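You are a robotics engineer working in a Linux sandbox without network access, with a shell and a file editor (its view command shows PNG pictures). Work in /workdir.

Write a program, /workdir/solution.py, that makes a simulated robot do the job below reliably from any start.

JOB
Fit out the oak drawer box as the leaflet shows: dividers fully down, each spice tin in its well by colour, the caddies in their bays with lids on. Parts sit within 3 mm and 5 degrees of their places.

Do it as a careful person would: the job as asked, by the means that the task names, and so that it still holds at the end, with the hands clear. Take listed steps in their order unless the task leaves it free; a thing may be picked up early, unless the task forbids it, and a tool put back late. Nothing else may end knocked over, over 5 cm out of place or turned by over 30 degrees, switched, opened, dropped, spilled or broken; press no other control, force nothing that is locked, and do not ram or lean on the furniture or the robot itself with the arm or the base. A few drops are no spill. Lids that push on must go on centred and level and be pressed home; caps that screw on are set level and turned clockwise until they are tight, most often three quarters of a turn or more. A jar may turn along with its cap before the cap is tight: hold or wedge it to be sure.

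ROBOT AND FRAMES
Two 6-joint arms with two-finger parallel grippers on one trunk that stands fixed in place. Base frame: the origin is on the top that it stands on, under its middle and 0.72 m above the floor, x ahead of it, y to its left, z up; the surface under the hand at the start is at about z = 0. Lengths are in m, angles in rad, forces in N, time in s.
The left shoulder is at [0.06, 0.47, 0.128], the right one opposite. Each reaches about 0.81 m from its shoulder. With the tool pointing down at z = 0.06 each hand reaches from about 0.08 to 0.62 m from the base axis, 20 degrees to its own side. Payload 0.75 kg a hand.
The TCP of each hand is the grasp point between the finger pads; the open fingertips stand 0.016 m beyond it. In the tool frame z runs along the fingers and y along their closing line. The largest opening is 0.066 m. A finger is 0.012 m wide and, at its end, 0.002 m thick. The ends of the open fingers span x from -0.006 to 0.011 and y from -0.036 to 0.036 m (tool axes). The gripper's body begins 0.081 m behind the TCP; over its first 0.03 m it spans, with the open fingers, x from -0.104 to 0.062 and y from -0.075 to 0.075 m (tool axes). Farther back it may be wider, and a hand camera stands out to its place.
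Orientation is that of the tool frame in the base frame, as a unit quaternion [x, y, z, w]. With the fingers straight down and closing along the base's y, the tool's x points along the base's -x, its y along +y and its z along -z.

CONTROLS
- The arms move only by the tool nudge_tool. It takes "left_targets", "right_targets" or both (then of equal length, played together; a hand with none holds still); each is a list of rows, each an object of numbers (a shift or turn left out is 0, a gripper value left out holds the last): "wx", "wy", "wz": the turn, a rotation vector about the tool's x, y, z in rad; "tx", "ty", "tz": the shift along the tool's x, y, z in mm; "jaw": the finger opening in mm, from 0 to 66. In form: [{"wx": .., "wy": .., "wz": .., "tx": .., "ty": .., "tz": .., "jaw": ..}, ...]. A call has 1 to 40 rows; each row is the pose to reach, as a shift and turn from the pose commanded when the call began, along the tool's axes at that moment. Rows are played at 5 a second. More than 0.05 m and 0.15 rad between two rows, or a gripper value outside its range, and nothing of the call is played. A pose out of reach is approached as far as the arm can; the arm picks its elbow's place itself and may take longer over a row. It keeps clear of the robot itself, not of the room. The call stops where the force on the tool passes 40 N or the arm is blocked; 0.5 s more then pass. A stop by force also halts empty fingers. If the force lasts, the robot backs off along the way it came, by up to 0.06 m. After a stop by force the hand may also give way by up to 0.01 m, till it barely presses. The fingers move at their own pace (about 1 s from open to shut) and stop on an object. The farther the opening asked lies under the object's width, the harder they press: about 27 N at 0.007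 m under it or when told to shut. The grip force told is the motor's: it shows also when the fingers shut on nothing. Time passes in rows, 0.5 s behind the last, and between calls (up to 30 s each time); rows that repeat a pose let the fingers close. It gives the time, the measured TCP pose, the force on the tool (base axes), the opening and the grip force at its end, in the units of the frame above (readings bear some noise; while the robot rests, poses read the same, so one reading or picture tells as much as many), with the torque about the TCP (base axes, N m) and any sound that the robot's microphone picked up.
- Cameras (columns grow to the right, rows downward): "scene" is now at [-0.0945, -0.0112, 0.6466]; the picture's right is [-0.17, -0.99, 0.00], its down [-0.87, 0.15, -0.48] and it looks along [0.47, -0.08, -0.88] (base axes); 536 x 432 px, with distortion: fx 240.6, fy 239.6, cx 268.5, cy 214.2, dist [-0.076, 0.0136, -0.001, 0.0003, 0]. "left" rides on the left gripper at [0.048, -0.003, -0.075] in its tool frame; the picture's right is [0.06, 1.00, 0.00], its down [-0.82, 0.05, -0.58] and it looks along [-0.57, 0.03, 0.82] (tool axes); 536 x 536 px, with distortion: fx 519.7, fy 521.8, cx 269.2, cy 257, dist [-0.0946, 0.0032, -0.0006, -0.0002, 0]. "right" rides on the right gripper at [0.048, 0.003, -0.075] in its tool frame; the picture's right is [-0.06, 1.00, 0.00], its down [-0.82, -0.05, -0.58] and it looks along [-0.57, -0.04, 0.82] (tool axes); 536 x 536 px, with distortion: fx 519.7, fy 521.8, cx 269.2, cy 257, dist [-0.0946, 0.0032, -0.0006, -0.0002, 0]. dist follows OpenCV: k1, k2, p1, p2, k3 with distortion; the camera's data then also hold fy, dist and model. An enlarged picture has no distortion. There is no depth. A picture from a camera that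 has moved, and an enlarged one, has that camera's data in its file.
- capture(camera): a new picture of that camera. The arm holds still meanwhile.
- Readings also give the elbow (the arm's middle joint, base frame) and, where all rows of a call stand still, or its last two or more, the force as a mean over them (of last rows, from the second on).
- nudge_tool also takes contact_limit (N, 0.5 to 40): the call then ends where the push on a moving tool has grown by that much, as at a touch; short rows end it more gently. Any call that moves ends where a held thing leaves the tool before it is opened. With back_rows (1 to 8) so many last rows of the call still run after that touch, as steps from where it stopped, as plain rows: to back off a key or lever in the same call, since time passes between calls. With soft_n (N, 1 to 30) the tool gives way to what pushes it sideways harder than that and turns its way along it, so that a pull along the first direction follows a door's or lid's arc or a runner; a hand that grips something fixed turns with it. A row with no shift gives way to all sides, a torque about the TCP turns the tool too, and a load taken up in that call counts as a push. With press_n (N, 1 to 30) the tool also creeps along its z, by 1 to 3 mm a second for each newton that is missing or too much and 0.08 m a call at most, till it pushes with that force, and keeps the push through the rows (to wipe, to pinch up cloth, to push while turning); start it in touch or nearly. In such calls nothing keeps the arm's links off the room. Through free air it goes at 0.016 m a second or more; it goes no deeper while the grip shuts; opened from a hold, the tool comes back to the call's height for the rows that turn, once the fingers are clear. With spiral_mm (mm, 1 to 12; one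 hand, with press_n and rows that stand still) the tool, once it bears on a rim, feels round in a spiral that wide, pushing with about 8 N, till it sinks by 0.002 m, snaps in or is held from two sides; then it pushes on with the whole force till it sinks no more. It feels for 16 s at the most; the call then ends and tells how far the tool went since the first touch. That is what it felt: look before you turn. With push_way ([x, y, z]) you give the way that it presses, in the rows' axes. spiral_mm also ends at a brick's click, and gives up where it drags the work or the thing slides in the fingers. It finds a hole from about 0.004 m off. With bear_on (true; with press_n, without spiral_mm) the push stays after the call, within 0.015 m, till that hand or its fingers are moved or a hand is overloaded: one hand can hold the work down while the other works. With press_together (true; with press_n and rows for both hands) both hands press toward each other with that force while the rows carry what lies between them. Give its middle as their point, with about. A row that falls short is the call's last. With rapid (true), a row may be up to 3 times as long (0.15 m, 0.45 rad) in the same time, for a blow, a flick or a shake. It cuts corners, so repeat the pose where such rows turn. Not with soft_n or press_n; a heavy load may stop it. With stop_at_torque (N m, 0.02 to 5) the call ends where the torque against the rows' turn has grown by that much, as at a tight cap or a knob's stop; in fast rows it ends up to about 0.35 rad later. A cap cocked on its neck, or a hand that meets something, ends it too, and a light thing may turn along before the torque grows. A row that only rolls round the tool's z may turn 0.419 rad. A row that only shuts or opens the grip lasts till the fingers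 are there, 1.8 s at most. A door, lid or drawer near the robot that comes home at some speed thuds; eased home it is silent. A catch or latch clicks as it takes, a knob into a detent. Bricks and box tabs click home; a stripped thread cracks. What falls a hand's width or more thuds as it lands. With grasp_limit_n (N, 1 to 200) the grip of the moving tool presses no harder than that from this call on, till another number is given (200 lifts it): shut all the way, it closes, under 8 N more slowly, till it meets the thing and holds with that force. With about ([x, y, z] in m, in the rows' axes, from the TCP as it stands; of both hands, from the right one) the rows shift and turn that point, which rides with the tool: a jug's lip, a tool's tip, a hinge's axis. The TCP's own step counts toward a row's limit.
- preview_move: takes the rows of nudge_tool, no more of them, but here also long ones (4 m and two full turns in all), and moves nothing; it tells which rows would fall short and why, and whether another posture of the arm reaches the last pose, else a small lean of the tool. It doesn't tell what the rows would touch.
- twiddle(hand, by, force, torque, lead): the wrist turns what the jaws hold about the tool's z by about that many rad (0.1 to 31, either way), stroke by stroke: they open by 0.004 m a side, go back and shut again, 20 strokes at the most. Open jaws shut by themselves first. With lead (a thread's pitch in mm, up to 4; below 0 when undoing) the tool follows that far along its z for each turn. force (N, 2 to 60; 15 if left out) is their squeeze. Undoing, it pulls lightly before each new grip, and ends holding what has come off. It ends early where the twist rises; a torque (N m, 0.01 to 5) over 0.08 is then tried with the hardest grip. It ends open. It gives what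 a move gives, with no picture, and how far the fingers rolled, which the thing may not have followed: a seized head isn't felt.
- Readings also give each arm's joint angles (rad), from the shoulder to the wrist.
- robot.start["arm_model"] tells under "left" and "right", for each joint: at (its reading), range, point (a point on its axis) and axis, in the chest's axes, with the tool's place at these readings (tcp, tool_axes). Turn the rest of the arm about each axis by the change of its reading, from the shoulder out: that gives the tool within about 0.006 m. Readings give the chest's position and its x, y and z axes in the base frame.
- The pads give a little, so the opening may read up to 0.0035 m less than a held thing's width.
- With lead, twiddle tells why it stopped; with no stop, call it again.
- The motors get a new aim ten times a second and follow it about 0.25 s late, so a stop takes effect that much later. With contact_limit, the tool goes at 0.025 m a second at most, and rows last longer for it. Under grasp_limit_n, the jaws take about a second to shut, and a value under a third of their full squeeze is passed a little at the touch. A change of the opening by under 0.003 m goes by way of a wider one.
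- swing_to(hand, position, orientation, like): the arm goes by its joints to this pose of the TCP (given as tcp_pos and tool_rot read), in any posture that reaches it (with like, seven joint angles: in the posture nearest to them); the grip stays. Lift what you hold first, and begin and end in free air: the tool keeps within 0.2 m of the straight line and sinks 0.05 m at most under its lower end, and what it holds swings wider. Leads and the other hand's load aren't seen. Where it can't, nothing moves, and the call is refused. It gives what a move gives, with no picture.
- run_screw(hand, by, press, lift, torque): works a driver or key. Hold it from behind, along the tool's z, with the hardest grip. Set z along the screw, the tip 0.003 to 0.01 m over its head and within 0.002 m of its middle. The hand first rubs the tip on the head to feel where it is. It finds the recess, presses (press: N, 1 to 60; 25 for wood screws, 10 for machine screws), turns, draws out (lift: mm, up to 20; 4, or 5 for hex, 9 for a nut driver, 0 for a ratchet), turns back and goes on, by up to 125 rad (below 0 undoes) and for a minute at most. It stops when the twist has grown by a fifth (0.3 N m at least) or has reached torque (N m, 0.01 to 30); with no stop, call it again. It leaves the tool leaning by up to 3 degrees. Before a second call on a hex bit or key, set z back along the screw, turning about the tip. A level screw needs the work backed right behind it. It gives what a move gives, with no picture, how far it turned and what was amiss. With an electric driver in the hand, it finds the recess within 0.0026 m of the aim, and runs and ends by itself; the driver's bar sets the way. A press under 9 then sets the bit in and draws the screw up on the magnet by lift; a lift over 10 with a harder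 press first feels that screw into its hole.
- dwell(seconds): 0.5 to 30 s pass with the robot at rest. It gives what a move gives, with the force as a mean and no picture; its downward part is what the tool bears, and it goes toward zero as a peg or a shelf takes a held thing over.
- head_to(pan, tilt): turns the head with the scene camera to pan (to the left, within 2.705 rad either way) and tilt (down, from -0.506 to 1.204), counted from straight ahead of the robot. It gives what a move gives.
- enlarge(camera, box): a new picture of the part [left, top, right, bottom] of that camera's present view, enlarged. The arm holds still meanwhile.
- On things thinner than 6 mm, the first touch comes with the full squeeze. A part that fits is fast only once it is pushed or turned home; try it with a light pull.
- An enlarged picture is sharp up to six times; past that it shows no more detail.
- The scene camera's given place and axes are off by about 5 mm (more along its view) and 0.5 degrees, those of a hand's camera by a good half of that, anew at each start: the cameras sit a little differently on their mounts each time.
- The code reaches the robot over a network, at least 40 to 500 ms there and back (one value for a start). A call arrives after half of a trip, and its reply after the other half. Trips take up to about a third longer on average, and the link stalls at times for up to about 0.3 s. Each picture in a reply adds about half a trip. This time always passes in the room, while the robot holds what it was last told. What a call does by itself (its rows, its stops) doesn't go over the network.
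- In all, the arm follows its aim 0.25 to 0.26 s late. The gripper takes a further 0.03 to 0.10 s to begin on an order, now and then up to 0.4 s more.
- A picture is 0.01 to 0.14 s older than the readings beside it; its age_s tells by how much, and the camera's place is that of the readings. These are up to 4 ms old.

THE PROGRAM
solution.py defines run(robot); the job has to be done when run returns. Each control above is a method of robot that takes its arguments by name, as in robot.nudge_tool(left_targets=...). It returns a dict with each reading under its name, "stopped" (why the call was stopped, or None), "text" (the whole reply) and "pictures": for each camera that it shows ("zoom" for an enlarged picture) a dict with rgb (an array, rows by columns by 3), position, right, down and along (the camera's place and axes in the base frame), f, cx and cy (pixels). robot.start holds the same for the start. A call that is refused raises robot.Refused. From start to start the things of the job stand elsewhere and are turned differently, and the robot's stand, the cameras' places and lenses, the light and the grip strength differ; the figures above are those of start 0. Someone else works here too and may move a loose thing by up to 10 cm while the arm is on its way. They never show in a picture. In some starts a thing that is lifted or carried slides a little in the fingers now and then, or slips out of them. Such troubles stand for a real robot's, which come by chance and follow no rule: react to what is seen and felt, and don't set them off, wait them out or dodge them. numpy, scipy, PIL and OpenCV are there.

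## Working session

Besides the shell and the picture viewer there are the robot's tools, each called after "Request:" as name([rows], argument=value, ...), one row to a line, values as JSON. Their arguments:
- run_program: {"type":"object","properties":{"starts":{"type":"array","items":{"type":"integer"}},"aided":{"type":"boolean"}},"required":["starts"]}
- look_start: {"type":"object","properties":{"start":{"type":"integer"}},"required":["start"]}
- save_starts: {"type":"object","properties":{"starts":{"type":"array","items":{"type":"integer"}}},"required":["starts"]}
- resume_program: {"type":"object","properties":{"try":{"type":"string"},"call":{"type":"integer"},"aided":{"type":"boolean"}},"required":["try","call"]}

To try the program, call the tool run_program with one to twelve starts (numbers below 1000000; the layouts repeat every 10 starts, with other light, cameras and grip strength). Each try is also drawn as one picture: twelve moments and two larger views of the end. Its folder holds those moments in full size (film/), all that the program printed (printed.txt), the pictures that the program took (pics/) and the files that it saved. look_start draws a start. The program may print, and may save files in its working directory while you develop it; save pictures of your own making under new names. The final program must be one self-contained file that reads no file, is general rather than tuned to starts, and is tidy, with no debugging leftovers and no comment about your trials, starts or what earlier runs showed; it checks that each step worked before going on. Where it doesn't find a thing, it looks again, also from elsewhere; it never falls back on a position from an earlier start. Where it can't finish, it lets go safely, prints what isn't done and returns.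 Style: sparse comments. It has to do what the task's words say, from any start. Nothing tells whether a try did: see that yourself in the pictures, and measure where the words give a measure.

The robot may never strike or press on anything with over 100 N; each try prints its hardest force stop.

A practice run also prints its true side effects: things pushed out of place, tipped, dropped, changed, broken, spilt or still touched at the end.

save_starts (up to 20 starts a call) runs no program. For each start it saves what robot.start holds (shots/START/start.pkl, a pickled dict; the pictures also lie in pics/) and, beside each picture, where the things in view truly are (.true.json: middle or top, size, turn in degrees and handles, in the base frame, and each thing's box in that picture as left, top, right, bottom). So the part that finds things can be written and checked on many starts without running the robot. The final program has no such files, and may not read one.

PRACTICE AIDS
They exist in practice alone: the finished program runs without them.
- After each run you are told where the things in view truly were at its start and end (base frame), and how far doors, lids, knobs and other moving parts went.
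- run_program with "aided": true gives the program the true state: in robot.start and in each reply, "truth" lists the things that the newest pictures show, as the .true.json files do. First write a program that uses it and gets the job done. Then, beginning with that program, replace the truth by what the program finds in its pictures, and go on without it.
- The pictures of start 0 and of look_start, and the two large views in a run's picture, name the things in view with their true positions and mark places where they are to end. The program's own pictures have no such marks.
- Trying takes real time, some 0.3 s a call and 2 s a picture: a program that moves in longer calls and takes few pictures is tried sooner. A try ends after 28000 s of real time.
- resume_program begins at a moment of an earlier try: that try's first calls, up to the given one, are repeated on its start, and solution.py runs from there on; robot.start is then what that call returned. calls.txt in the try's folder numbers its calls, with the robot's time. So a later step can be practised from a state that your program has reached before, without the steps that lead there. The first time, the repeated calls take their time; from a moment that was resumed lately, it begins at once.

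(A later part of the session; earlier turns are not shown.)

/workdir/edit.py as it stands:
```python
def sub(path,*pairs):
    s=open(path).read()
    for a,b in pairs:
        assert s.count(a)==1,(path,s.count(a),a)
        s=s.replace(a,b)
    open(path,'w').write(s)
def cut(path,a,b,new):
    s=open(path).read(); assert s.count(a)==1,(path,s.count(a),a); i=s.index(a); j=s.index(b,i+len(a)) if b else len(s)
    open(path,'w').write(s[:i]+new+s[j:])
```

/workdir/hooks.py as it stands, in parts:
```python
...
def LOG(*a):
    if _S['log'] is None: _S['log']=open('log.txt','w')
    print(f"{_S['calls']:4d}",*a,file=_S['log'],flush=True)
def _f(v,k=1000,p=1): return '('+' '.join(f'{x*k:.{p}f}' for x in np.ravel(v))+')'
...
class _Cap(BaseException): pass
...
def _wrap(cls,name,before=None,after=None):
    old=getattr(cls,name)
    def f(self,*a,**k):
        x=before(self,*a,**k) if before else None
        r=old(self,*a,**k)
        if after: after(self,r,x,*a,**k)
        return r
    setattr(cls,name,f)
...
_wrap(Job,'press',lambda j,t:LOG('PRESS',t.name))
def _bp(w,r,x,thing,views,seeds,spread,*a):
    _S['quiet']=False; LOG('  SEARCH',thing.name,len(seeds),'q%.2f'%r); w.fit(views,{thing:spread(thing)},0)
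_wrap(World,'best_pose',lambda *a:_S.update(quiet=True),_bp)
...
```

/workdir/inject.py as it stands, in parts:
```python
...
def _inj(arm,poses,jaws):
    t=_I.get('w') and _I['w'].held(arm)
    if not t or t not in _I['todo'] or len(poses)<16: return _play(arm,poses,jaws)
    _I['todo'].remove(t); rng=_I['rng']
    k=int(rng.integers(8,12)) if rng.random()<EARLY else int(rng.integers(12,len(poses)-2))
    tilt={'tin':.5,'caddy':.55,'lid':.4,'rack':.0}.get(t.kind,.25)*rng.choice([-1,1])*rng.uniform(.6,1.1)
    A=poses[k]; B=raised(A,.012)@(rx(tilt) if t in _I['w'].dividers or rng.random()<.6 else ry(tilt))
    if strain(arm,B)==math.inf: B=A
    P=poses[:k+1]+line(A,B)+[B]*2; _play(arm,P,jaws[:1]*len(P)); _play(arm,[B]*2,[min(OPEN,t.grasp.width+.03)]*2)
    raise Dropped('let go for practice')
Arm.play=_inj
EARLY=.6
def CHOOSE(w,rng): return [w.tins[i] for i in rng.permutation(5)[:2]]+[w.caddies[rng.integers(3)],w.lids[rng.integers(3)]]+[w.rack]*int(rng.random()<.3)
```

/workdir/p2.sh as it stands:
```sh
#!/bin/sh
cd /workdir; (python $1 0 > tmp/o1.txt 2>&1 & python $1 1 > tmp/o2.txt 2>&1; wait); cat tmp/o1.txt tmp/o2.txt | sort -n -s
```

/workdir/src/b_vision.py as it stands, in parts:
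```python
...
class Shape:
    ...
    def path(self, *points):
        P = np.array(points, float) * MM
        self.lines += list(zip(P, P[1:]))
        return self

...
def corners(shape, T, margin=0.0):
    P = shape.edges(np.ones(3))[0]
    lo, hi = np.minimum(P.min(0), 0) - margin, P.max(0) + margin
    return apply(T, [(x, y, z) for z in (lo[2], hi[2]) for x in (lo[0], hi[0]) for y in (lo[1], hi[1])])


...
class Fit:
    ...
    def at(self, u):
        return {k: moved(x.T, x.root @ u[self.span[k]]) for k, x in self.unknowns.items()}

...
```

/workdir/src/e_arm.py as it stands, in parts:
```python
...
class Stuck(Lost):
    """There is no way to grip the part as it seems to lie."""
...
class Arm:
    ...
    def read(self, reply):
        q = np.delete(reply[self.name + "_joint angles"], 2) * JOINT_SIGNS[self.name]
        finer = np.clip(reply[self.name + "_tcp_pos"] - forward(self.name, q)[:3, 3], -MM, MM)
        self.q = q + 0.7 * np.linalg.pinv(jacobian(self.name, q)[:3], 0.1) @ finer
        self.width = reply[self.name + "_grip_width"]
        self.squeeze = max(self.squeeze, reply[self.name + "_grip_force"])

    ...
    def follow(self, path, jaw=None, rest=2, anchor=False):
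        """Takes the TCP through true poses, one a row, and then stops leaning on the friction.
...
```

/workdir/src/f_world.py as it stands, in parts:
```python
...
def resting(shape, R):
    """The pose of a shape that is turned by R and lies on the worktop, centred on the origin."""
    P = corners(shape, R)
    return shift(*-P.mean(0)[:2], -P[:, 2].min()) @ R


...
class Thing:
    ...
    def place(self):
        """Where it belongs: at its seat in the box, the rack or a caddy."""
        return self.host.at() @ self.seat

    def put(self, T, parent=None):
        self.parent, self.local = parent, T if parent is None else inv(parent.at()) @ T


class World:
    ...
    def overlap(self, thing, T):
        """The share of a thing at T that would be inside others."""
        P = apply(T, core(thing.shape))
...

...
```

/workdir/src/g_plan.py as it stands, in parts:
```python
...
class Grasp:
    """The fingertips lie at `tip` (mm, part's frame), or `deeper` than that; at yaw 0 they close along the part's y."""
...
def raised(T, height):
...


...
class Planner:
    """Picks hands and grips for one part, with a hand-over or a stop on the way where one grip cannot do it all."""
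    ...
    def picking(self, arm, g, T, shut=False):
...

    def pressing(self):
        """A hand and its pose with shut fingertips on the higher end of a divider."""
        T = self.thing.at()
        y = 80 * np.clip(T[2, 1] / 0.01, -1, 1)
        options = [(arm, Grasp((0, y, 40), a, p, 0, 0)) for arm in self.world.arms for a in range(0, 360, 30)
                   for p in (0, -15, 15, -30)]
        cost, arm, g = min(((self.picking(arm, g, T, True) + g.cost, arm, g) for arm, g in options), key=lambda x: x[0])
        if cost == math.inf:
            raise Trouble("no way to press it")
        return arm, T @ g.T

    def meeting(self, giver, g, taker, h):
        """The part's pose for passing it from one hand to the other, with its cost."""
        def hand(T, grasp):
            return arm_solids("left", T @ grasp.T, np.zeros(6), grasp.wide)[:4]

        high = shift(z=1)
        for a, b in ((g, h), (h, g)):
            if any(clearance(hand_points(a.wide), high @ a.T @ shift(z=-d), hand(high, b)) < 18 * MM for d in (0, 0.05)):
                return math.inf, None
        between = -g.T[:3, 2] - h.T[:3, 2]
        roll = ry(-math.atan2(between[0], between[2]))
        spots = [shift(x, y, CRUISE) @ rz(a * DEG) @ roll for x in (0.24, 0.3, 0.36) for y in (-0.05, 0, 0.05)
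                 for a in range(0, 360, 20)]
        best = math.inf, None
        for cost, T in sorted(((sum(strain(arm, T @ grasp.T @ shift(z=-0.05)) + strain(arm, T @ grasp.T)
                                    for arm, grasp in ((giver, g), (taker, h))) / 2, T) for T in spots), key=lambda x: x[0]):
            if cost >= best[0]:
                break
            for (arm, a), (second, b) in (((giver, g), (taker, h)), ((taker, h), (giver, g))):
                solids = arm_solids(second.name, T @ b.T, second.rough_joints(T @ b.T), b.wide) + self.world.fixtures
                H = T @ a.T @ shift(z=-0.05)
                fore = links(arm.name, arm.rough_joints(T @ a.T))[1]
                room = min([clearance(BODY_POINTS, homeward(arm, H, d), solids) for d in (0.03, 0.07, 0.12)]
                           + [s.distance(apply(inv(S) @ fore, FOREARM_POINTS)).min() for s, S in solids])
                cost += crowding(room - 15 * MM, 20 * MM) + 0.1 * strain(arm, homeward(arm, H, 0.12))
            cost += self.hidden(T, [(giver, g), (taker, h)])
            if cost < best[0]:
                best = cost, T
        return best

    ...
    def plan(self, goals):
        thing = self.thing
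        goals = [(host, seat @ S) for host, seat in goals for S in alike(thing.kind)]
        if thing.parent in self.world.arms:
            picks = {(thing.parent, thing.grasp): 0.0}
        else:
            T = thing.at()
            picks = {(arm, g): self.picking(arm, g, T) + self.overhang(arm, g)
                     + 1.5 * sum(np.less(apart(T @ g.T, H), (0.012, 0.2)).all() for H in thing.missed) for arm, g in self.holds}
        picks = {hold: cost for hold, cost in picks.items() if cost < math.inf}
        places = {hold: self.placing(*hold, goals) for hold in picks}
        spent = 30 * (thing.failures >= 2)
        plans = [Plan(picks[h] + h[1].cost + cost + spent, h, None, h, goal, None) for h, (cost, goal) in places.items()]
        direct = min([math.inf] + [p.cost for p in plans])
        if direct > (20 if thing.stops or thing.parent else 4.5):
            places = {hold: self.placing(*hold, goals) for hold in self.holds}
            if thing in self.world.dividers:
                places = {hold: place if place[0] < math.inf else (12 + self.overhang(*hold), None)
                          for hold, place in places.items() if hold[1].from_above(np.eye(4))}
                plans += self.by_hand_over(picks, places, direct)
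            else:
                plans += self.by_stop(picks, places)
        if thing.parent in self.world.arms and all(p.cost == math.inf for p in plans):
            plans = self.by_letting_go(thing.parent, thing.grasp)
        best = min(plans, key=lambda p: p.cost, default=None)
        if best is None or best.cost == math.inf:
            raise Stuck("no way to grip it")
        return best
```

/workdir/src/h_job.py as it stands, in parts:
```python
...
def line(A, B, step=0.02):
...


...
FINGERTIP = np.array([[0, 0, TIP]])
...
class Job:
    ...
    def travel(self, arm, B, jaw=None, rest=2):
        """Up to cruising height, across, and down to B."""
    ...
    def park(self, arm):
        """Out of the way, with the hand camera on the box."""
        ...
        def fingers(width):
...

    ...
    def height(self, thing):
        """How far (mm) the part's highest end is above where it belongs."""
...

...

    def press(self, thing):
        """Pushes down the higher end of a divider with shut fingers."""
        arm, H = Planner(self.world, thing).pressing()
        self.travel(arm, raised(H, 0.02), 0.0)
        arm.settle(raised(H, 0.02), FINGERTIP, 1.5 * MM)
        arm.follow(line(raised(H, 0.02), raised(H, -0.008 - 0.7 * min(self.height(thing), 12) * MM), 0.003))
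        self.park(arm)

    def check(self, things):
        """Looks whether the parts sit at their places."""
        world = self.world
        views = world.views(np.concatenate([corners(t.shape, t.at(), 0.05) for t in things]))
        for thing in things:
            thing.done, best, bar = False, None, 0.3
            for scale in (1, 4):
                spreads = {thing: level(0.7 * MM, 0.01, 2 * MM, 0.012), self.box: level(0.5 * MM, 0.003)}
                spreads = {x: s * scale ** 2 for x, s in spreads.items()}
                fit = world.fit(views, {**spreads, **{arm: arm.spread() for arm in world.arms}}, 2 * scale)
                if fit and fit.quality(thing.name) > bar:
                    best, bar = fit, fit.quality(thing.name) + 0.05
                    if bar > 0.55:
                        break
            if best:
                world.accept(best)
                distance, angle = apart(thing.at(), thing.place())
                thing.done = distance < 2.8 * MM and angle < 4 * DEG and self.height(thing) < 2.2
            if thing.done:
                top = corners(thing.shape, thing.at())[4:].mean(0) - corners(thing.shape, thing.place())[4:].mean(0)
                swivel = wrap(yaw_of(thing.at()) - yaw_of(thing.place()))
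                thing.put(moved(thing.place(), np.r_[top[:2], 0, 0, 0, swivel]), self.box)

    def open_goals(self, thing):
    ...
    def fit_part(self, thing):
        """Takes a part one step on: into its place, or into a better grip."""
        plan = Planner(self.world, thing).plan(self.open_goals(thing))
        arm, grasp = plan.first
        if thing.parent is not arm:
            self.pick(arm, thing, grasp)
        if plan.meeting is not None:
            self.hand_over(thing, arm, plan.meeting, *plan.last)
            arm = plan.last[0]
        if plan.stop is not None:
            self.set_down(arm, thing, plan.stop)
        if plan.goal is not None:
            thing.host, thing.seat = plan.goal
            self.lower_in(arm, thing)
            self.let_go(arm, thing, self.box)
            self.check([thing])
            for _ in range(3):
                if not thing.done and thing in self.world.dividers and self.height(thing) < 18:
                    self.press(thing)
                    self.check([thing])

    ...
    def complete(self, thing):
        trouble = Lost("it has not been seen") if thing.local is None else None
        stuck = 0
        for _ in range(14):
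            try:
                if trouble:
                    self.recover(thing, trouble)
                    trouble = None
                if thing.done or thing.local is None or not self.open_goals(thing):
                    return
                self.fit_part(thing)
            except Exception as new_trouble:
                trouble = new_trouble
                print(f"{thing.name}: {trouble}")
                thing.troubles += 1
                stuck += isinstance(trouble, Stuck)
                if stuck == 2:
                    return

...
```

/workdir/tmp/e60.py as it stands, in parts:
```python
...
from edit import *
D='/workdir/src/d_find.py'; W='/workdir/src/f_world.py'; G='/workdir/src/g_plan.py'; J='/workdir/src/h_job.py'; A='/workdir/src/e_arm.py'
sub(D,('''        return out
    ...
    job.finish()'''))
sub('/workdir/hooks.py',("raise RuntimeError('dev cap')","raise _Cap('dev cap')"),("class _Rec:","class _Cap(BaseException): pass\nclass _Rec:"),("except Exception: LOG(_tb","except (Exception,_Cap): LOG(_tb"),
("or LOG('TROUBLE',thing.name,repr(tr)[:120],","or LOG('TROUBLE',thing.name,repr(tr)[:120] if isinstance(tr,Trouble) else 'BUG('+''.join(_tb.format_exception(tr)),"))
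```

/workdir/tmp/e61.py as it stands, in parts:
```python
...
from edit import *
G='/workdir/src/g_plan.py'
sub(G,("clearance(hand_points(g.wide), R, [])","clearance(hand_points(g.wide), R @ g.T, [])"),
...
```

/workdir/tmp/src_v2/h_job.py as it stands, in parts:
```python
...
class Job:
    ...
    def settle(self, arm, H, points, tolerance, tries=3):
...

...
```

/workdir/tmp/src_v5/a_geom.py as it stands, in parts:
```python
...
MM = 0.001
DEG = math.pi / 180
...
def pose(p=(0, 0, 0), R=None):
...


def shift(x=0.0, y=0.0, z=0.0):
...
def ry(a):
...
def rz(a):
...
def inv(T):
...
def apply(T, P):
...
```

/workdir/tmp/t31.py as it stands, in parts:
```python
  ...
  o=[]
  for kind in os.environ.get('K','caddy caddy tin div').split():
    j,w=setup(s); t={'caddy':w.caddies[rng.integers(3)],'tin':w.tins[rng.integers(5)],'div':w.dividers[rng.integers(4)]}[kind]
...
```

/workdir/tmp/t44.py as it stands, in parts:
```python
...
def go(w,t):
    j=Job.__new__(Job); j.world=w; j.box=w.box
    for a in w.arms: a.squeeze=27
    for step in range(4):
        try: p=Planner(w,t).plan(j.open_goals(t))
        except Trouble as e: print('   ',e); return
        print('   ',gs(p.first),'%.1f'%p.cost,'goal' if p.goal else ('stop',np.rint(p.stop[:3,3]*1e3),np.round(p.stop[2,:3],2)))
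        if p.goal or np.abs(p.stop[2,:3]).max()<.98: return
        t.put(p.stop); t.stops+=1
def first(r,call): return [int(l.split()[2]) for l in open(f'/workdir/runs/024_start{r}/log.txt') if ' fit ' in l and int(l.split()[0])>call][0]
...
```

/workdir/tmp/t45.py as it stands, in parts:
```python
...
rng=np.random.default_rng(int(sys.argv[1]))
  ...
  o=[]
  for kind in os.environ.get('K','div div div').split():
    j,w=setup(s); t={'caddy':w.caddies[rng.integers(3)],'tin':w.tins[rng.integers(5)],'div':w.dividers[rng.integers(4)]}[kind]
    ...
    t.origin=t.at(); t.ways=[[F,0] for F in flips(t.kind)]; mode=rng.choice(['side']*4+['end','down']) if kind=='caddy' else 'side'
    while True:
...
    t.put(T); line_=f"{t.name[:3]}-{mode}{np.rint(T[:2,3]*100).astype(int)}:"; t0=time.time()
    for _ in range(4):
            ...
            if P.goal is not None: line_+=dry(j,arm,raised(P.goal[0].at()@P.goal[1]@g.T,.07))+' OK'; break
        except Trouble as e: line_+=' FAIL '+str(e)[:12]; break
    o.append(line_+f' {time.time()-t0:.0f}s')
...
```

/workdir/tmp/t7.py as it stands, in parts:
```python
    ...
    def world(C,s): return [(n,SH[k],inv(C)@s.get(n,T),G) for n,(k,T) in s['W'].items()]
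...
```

```bash
cd /workdir && python - <<'EOF'
s=open('tmp/t31.py').read()
a=s.index("    while True:\n        R="); b=s.index("    t.put(T); line_")
s=s[:a]+'''    while True:
        R=ry(rng.choice([-1,1])*math.pi/2); z=rng.choice([0,.018]); mode='%.0f'%(z*1e3)
        T=t.origin@shift(rng.normal()*.035+.01,rng.normal()*.01,z-.006)@rz(rng.normal()*.1)@resting(t.shape,R)
        x=(inv(w.stand.at())@T)[0,3]
        if w.overlap(t,T)==0 and (z==0 or abs(x)<.08): break
'''+s[b:]
s=s.replace("'caddy caddy tin div'","'div div div'")
open('tmp/t45.py','w').write(s)
EOF
export OMP_NUM_THREADS=1; time ./p2.sh tmp/t45.py
```

```text
20 cro-18[35 23]: FAIL no way to gr 2s | cro-18[37 16]: FAIL no way to gr 2s | cro-18[35 19]: l40>R(0,46,15|10)/4 OK 3s
21 cro-18[35 17]: l40>R(0,46,15|20)/4 OK 3s | twi-18[38 12]: FAIL no way to gr 1s | cro-18[35 22]: FAIL no way to gr 2s
22 dar-18[37 18]: FAIL no way to gr 1s | dar-18[36 19]: FAIL no way to gr 1s | twi-18[35 25]: l40>R(0,56,15|-0)/5 OK 3s
23 cro-18[36 30]: FAIL no way to gr 2s | cro-18[36 23]: l40>R(0,46,15|-0)/5 OK 3s | dar-0[33 17]: FAIL no way to gr 1s
24 cro-18[35 20]: l40>R(0,46,15|10)/4 OK 3s | dar-18[34 10]: l40>R(0,46,15|10)/4 OK 3s | dar-18[34 11]: l40>R(0,46,15|10)/6 OK 3s
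25 dar-18[36 13]: FAIL no way to gr 1s | cro-18[36 16]: l40>R(0,-46,15|10)/4 OK 3s | twi-18[37 12]: FAIL no way to gr 1s
26 twi-18[25 13]: l40>R(0,56,15|-10)/4 OK 3s | cro-18[24  9]: l40>R(0,46,15|10)/4 OK 3s | dar-18[25  8]: FAIL no way to gr 1s
27 twi-18[36 12]: FAIL no way to gr 1s | twi-18[35 14]: l40>R(0,56,15|20)/5 OK 3s | dar-18[36 11]: FAIL no way to gr 1s
28 cro-18[36 19]: FAIL no way to gr 2s | dar-18[37  8]: FAIL no way to gr 1s | cro-18[34 20]: l40>R(0,46,15|-20)/5 OK 5s
29 dar-18[35 21]: FAIL no way to gr 1s | cro-0[36 34]: l40>R(0,-46,15|30)/6 OK 4s | cro-18[35 23]: l40>R(0,46,15|-0)/5 OK 4s
real	0m39.100s
user	1m11.393s
sys	0m0.347s
```

```bash
cd /workdir && cat > tmp/e62.py <<'EOF'
import sys; sys.path.insert(0,'/workdir')
from edit import *
G='/workdir/src/g_plan.py'; J='/workdir/src/h_job.py'
cut(G,'    def pressing(self):','    def meeting(','''    def touching(self, points):
        """A hand that can set its shut fingertips on each of the points, and its pose at the first."""
        options = [(arm, Grasp((0, 0, 0), a, p, 0, 0)) for arm in self.world.arms for a in range(0, 360, 15)
                   for p in (0, -15, 15, -30)]
        cost, arm, g = min(((sum(self.picking(arm, g, pose(p), True) + g.cost for p in points), arm, g) for arm, g in options),
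                           key=lambda x: x[0])
        if cost == math.inf:
            raise Stuck("no way to get at it")
        return arm, pose(points[0]) @ g.T

    def dragging(self):
        """A point on top of the part, and a shift that takes the part to where it can be gripped."""
        shape, T = self.thing.shape, self.thing.at()
        column = corners(shape, T).mean(0) + np.outer(np.arange(60) * MM, (0, 0, 1))
        column = column[shape.distance(apply(inv(T), column)) < 0]
        axis = T[:2, np.abs(T[2, :3]).argmin()]
        best = math.inf, None
        for way in (rz(a * DEG)[:3, :2] @ axis for a in range(0, 360, 90)):
            for distance in (0.012, 0.025, 0.04):
                B = pose(way * distance) @ T
                if self.world.overlap(self.thing, raised(B, 2 * MM)) > 0.005:
                    break
                cost = 30 * distance + min(self.picking(arm, g, B) + g.cost for arm, g in self.holds)
                best = min(best, (cost, way * distance), key=lambda x: x[0])
        if best[0] == math.inf or not len(column):
            raise Stuck("no way to grip or shift it")
        return column[-1], best[1]

''')
cut(J,'''        arm, H = Planner(self.world, thing).pressing()''','    def check(','''        T = thing.at()
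        end = apply(T, (0, 0.08 * np.clip(T[2, 1] / 0.01, -1, 1), 0.04))
        self.stroke(thing, end, 0.008 + 0.7 * min(self.height(thing), 12) * MM, np.zeros(3))

    def drag(self, thing):
        """Draws a fallen part out of a tight place with shut fingers."""
        top, way = Planner(self.world, thing).dragging()
        self.stroke(thing, top, 7 * MM, way)
        thing.put(pose(way) @ thing.at(), thing.parent)

''')
sub(J,('''    def press(self, thing):''','''    def stroke(self, thing, point, depth, way):
        """Bears on a point with shut fingertips and moves along the way."""
        arm, H = Planner(self.world, thing).touching([point, point + way])
        above, down = raised(H, 0.02), raised(H, -depth)
        self.travel(arm, above, 0.0)
        arm.settle(above, FINGERTIP, 1.5 * MM)
        arm.follow(line(above, down, 0.003) + line(down, pose(way) @ down, 0.003))
        self.park(arm)

    def press(self, thing):'''),
('''        plan = Planner(self.world, thing).plan(self.open_goals(thing))
''','''        try:
            plan = Planner(self.world, thing).plan(self.open_goals(thing))
        except Stuck:
            if thing.ways and thing.parent not in self.world.arms:
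                self.drag(thing)
            raise
'''),("if stuck == 2:","if stuck == 4:"))
sub('/workdir/tmp/t45.py',("        except Trouble as e:","""        except Stuck as e:
            try: top,way=Planner(w,t).dragging(); a,H=Planner(w,t).touching([top,top+way]); t.put(pose(way)@t.at()); line_+=' drag'+str(np.rint(way[:2]*1e3))
            except Stuck as e: line_+=' FAIL '+str(e); break
        except Trouble as e:"""))
sub('/workdir/tmp/t44.py',("        except Trouble as e: print('   ',e); return","""        except Stuck as e:
            try: top,way=Planner(w,t).dragging(); a,H=Planner(w,t).touching([top,top+way]); t.put(pose(way)@t.at()); print('    drag',np.rint(way[:2]*1e3)); continue
            except Stuck as e: print('   ',e); return"""))
EOF
python tmp/e62.py; export OMP_NUM_THREADS=1; ./p2.sh tmp/t45.py; python tmp/t44.py | head -14
```

```text
20 cro-18[35 23]: drag[-1. 25.] l40>R(0,46,15|20)/4 OK 10s | cro-18[37 16]: drag[  1. -25.] l40>R(0,46,15|20)/4 OK 12s | cro-18[35 19]: l40>R(0,46,15|10)/4 OK 3s
21 cro-18[35 17]: l40>R(0,46,15|20)/4 OK 3s | twi-18[38 12]: drag[  2. -25.] l40>R(0,56,15|-10)/4 OK 11s | cro-18[35 22]: drag[-1. 25.] l40>R(0,46,15|20)/4 OK 11s
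22 dar-18[37 18]: drag[ 2. 25.] l40>R(0,46,15|20)/5 OK 11s | dar-18[36 19]: drag[-0. 12.] l40>R(0,46,15|20)/5 OK 11s | twi-18[35 25]: l40>R(0,56,15|-0)/5 OK 3s
23 cro-18[36 30]: drag[25.  0.] l40>R(0,-46,15|30)/6 OK 10s | cro-18[36 23]: l40>R(0,46,15|-0)/5 OK 3s | dar-0[33 17]: FAIL no way to grip or shift it 6s
24 cro-18[35 20]: l40>R(0,46,15|10)/4 OK 3s | dar-18[34 10]: l40>R(0,46,15|10)/4 OK 3s | dar-18[34 11]: l40>R(0,46,15|10)/6 OK 3s
25 dar-18[36 13]: FAIL no way to grip or shift it 6s | cro-18[36 16]: l40>R(0,-46,15|10)/4 OK 3s | twi-18[37 12]: drag[ 4. 25.] l40>R(0,-56,15|10)/5 OK 10s
26 twi-18[25 13]: l40>R(0,56,15|-10)/4 OK 3s | cro-18[24  9]: l40>R(0,46,15|10)/4 OK 3s | dar-18[25  8]: drag[-0. 25.] l40>R(0,46,15|20)/4 OK 12s
27 twi-18[36 12]: drag[ -0. -25.] l40>R(0,56,15|-10)/4 OK 12s | twi-18[35 14]: l40>R(0,56,15|20)/5 OK 3s | dar-18[36 11]: FAIL no way to grip or shift it 7s
28 cro-18[36 19]: drag[ 0. 25.] l40>R(0,46,15|-10)/4 OK 10s | dar-18[37  8]: drag[  0. -12.] l40>R(0,-64,15|-0)/6 OK 11s | cro-18[34 20]: l40>R(0,46,15|-20)/5 OK 4s
29 dar-18[35 21]: drag[40.  0.] l40>R(0,64,15|10)/6 OK 10s | cro-0[36 34]: l40>R(0,-46,15|30)/6 OK 3s | cro-18[35 23]: l40>R(0,46,15|-0)/5 OK 3s
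89 red tin box
[ 29. -84.  28.] [0.02 1.   0.  ]
    drag [24.  5.]
    r[-4.  0. 30.][1. 0. 0.]w60 14.0 ('stop', array([  86., -105.,   20.]), array([-1.,  0.,  0.]))
    r[ 2. -0. 48.][ 0.6 -0.  -0.8]w40 4.9 goal
85 red tin box
[-40.  81.  27.] [0.12 0.99 0.02]
    drag [-1. 12.]
    r[11.  0. 30.][-1. -0. -0.]w60 15.2 ('stop', array([  86., -145.,   20.]), array([1., 0., 0.]))
    r[-2.  0. 48.][-0.6  0.  -0.8]w40 5.2 goal
89 lid 3 right
    r[ 3.  0. 15.][-0.9  0.2 -0.4]w14 0.0 ('stop', array([520.,  -0.,  16.]), array([ 0.42, -0.1 ,  0.9 ]))
81 yellow tin right
    r[ 7. -3.  9.][ 0.8 -0.4 -0.4]w40 0.1 ('stop', array([ 60., 120.,  12.]), array([-0.39,  0.19,  0.9 ]))
```

```bash
cd /workdir && cat > tmp/e63.py <<'EOF'
import sys; sys.path.insert(0,'/workdir')
from edit import *
G='/workdir/src/g_plan.py'; J='/workdir/src/h_job.py'
cut(G,'    def touching(self, points):','    def meeting(','''    def stroking(self, strokes):
        """For the first (point, way) that shut fingertips can follow: the hand, its pose on the point, and the way."""
        options = [(arm, Grasp((0, 0, 0), a, p, 0, 0)) for arm in self.world.arms for a in range(0, 360, 15)
                   for p in (0, -15, 15, -30)]
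        for point, way in strokes:
            costs = [sum(self.picking(arm, g, pose(p), True) + g.cost for p in (point, point + way)) for arm, g in options]
            if min(costs) < math.inf:
                arm, g = options[int(np.argmin(costs))]
                return arm, pose(point) @ g.T, way
        raise Stuck("no way to get at it")

    def drags(self):
        """Points on top of the part, each with a way to where the part can be gripped; the best first."""
        shape, T = self.thing.shape, self.thing.at()
        axis = T[:2, np.abs(T[2, :3]).argmin()]
        found = []
        for way in (rz(a * DEG)[:3, :2] @ axis for a in range(0, 360, 90)):
            columns = [corners(shape, T).mean(0) + ahead * way + np.outer(np.arange(60), (0, 0, MM)) for ahead in (0, 0.085)]
            tops = [p for P in columns for p in P[shape.distance(apply(inv(T), P)) < 0][-1:]]
            for distance in (0.012, 0.025, 0.04, 0.065, 0.09):
                B = pose(way * distance) @ T
                if self.world.overlap(self.thing, raised(B, 2 * MM)) > 0.005:
                    break
                cost = 30 * distance + min(self.picking(arm, g, B) + g.cost for arm, g in self.holds)
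                found += [(cost, top, way * distance) for top in tops if cost < math.inf]
        return [x[1:] for x in sorted(found, key=lambda x: x[0])]

''')
cut(J,'    def stroke(self','    def check(','''    def stroke(self, arm, H, way, depth):
        """Bears down with shut fingertips and moves along the way."""
        above, down = raised(H, 0.02), raised(H, -depth)
        self.travel(arm, above, 0.0)
        arm.settle(above, FINGERTIP, 1.5 * MM)
        arm.follow(line(above, down, 0.003) + line(down, pose(way) @ down, 0.003))
        self.park(arm)

    def press(self, thing):
        """Pushes down the higher end of a divider."""
        T = thing.at()
        end = apply(T, (0, 0.08 * np.clip(T[2, 1] / 0.01, -1, 1), 0.04))
        self.stroke(*Planner(self.world, thing).stroking([(end, np.zeros(3))]), (8 + 0.7 * min(self.height(thing), 12)) * MM)

    def drag(self, thing):
        """Draws a fallen part out of a tight place."""
        planner = Planner(self.world, thing)
        arm, H, way = planner.stroking(planner.drags())
        self.stroke(arm, H, way, 7 * MM)
        thing.put(pose(way) @ thing.at(), thing.parent)

''')
for f in ('t44','t45'): sub(f'/workdir/tmp/{f}.py',("top,way=Planner(w,t).dragging(); a,H=Planner(w,t).touching([top,top+way])","a,H,way=Planner(w,t).stroking(Planner(w,t).drags())"))
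sub('/workdir/hooks.py',("def _bp(","_wrap(Job,'stroke',lambda j,a,H,way,d:LOG('PLAN STROKE',a.name,_f(H[:3,3],p=0),_f(way,p=0)))\ndef _bp("),
("_S['quiet']=False; LOG('  SEARCH',thing.name,len(seeds),'q%.2f'%r);","_S['quiet']=False; LOG('  SEARCH',thing.name,len(seeds),_f(corners(thing.shape,thing.at()).mean(0),p=0),'q%.2f'%r);"))
sub('/workdir/inject.py',("EARLY=.6\n","EARLY=.85\n_wrap(Job,'complete',lambda j,t:(_ for _ in ()).throw(_Cap('enough')) if t.name==UNTIL else None)\nUNTIL='black tin'\n"),
(".get(t.kind,.25)",".get(t.kind,.1)"))
open('/workdir/inject.py','a').write("def CHOOSE(w,rng): return [w.dividers[i] for i in sorted(rng.permutation(4)[:3])]\n")
EOF
python tmp/e63.py; export OMP_NUM_THREADS=1; ./p2.sh tmp/t45.py | grep -o "[^|]*\(FAIL\|drag.*drag\|9[01]\.\|6[45]\.\)[^|]*" | grep -v "|" ; ./build.sh hooks.py inject.py
```

```text
 dar-0[33 17]: FAIL no way to get at it 8s
25 dar-18[36 13]: FAIL no way to get at it 8s 
 dar-18[36 11]: FAIL no way to get at it 10s
2505 solution.py
```

```bash
cd /workdir && sed 's/except Stuck as e: line_+=. FAIL .+str(e); break/except Stuck as e: print(s,"DBG",apply(inv(w.stand.at()),corners(t.shape,t.at()).mean(0))*1e3,apply(inv(w.box.at()),corners(t.shape,t.at()).mean(0))*1e3,(inv(w.stand.at())@t.at())[:3,1],[(np.rint(a*1e3),np.rint(b*1e3)) for a,b in Planner(w,t).drags()]); break/' tmp/t45.py > tmp/t46.py; export OMP_NUM_THREADS=1; python tmp/t46.py 1 | grep DBG
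```

```text
23 DBG [106.95 -22.51   4.  ] [-179.61    8.71    2.  ] [0.01 1.   0.  ] []
25 DBG [47.21  8.62 22.  ] [ -97.64 -174.36   20.  ] [0.01 1.   0.  ] []
27 DBG [69.95  9.   22.  ] [-183.89   45.09   20.  ] [0.02 1.   0.  ] []
```

```bash
cd /workdir && sed -i 's/for distance in (0.012, 0.025, 0.04, 0.065, 0.09):/for distance in (0.006, 0.014, 0.025, 0.04, 0.065, 0.09, 0.12):/' src/g_plan.py && export OMP_NUM_THREADS=1; python tmp/t46.py 1 | grep DBG; ./build.sh hooks.py inject.py
```

```text
23 DBG [106.95 -22.51   4.  ] [-179.61    8.71    2.  ] [0.01 1.   0.  ] []
2505 solution.py
```

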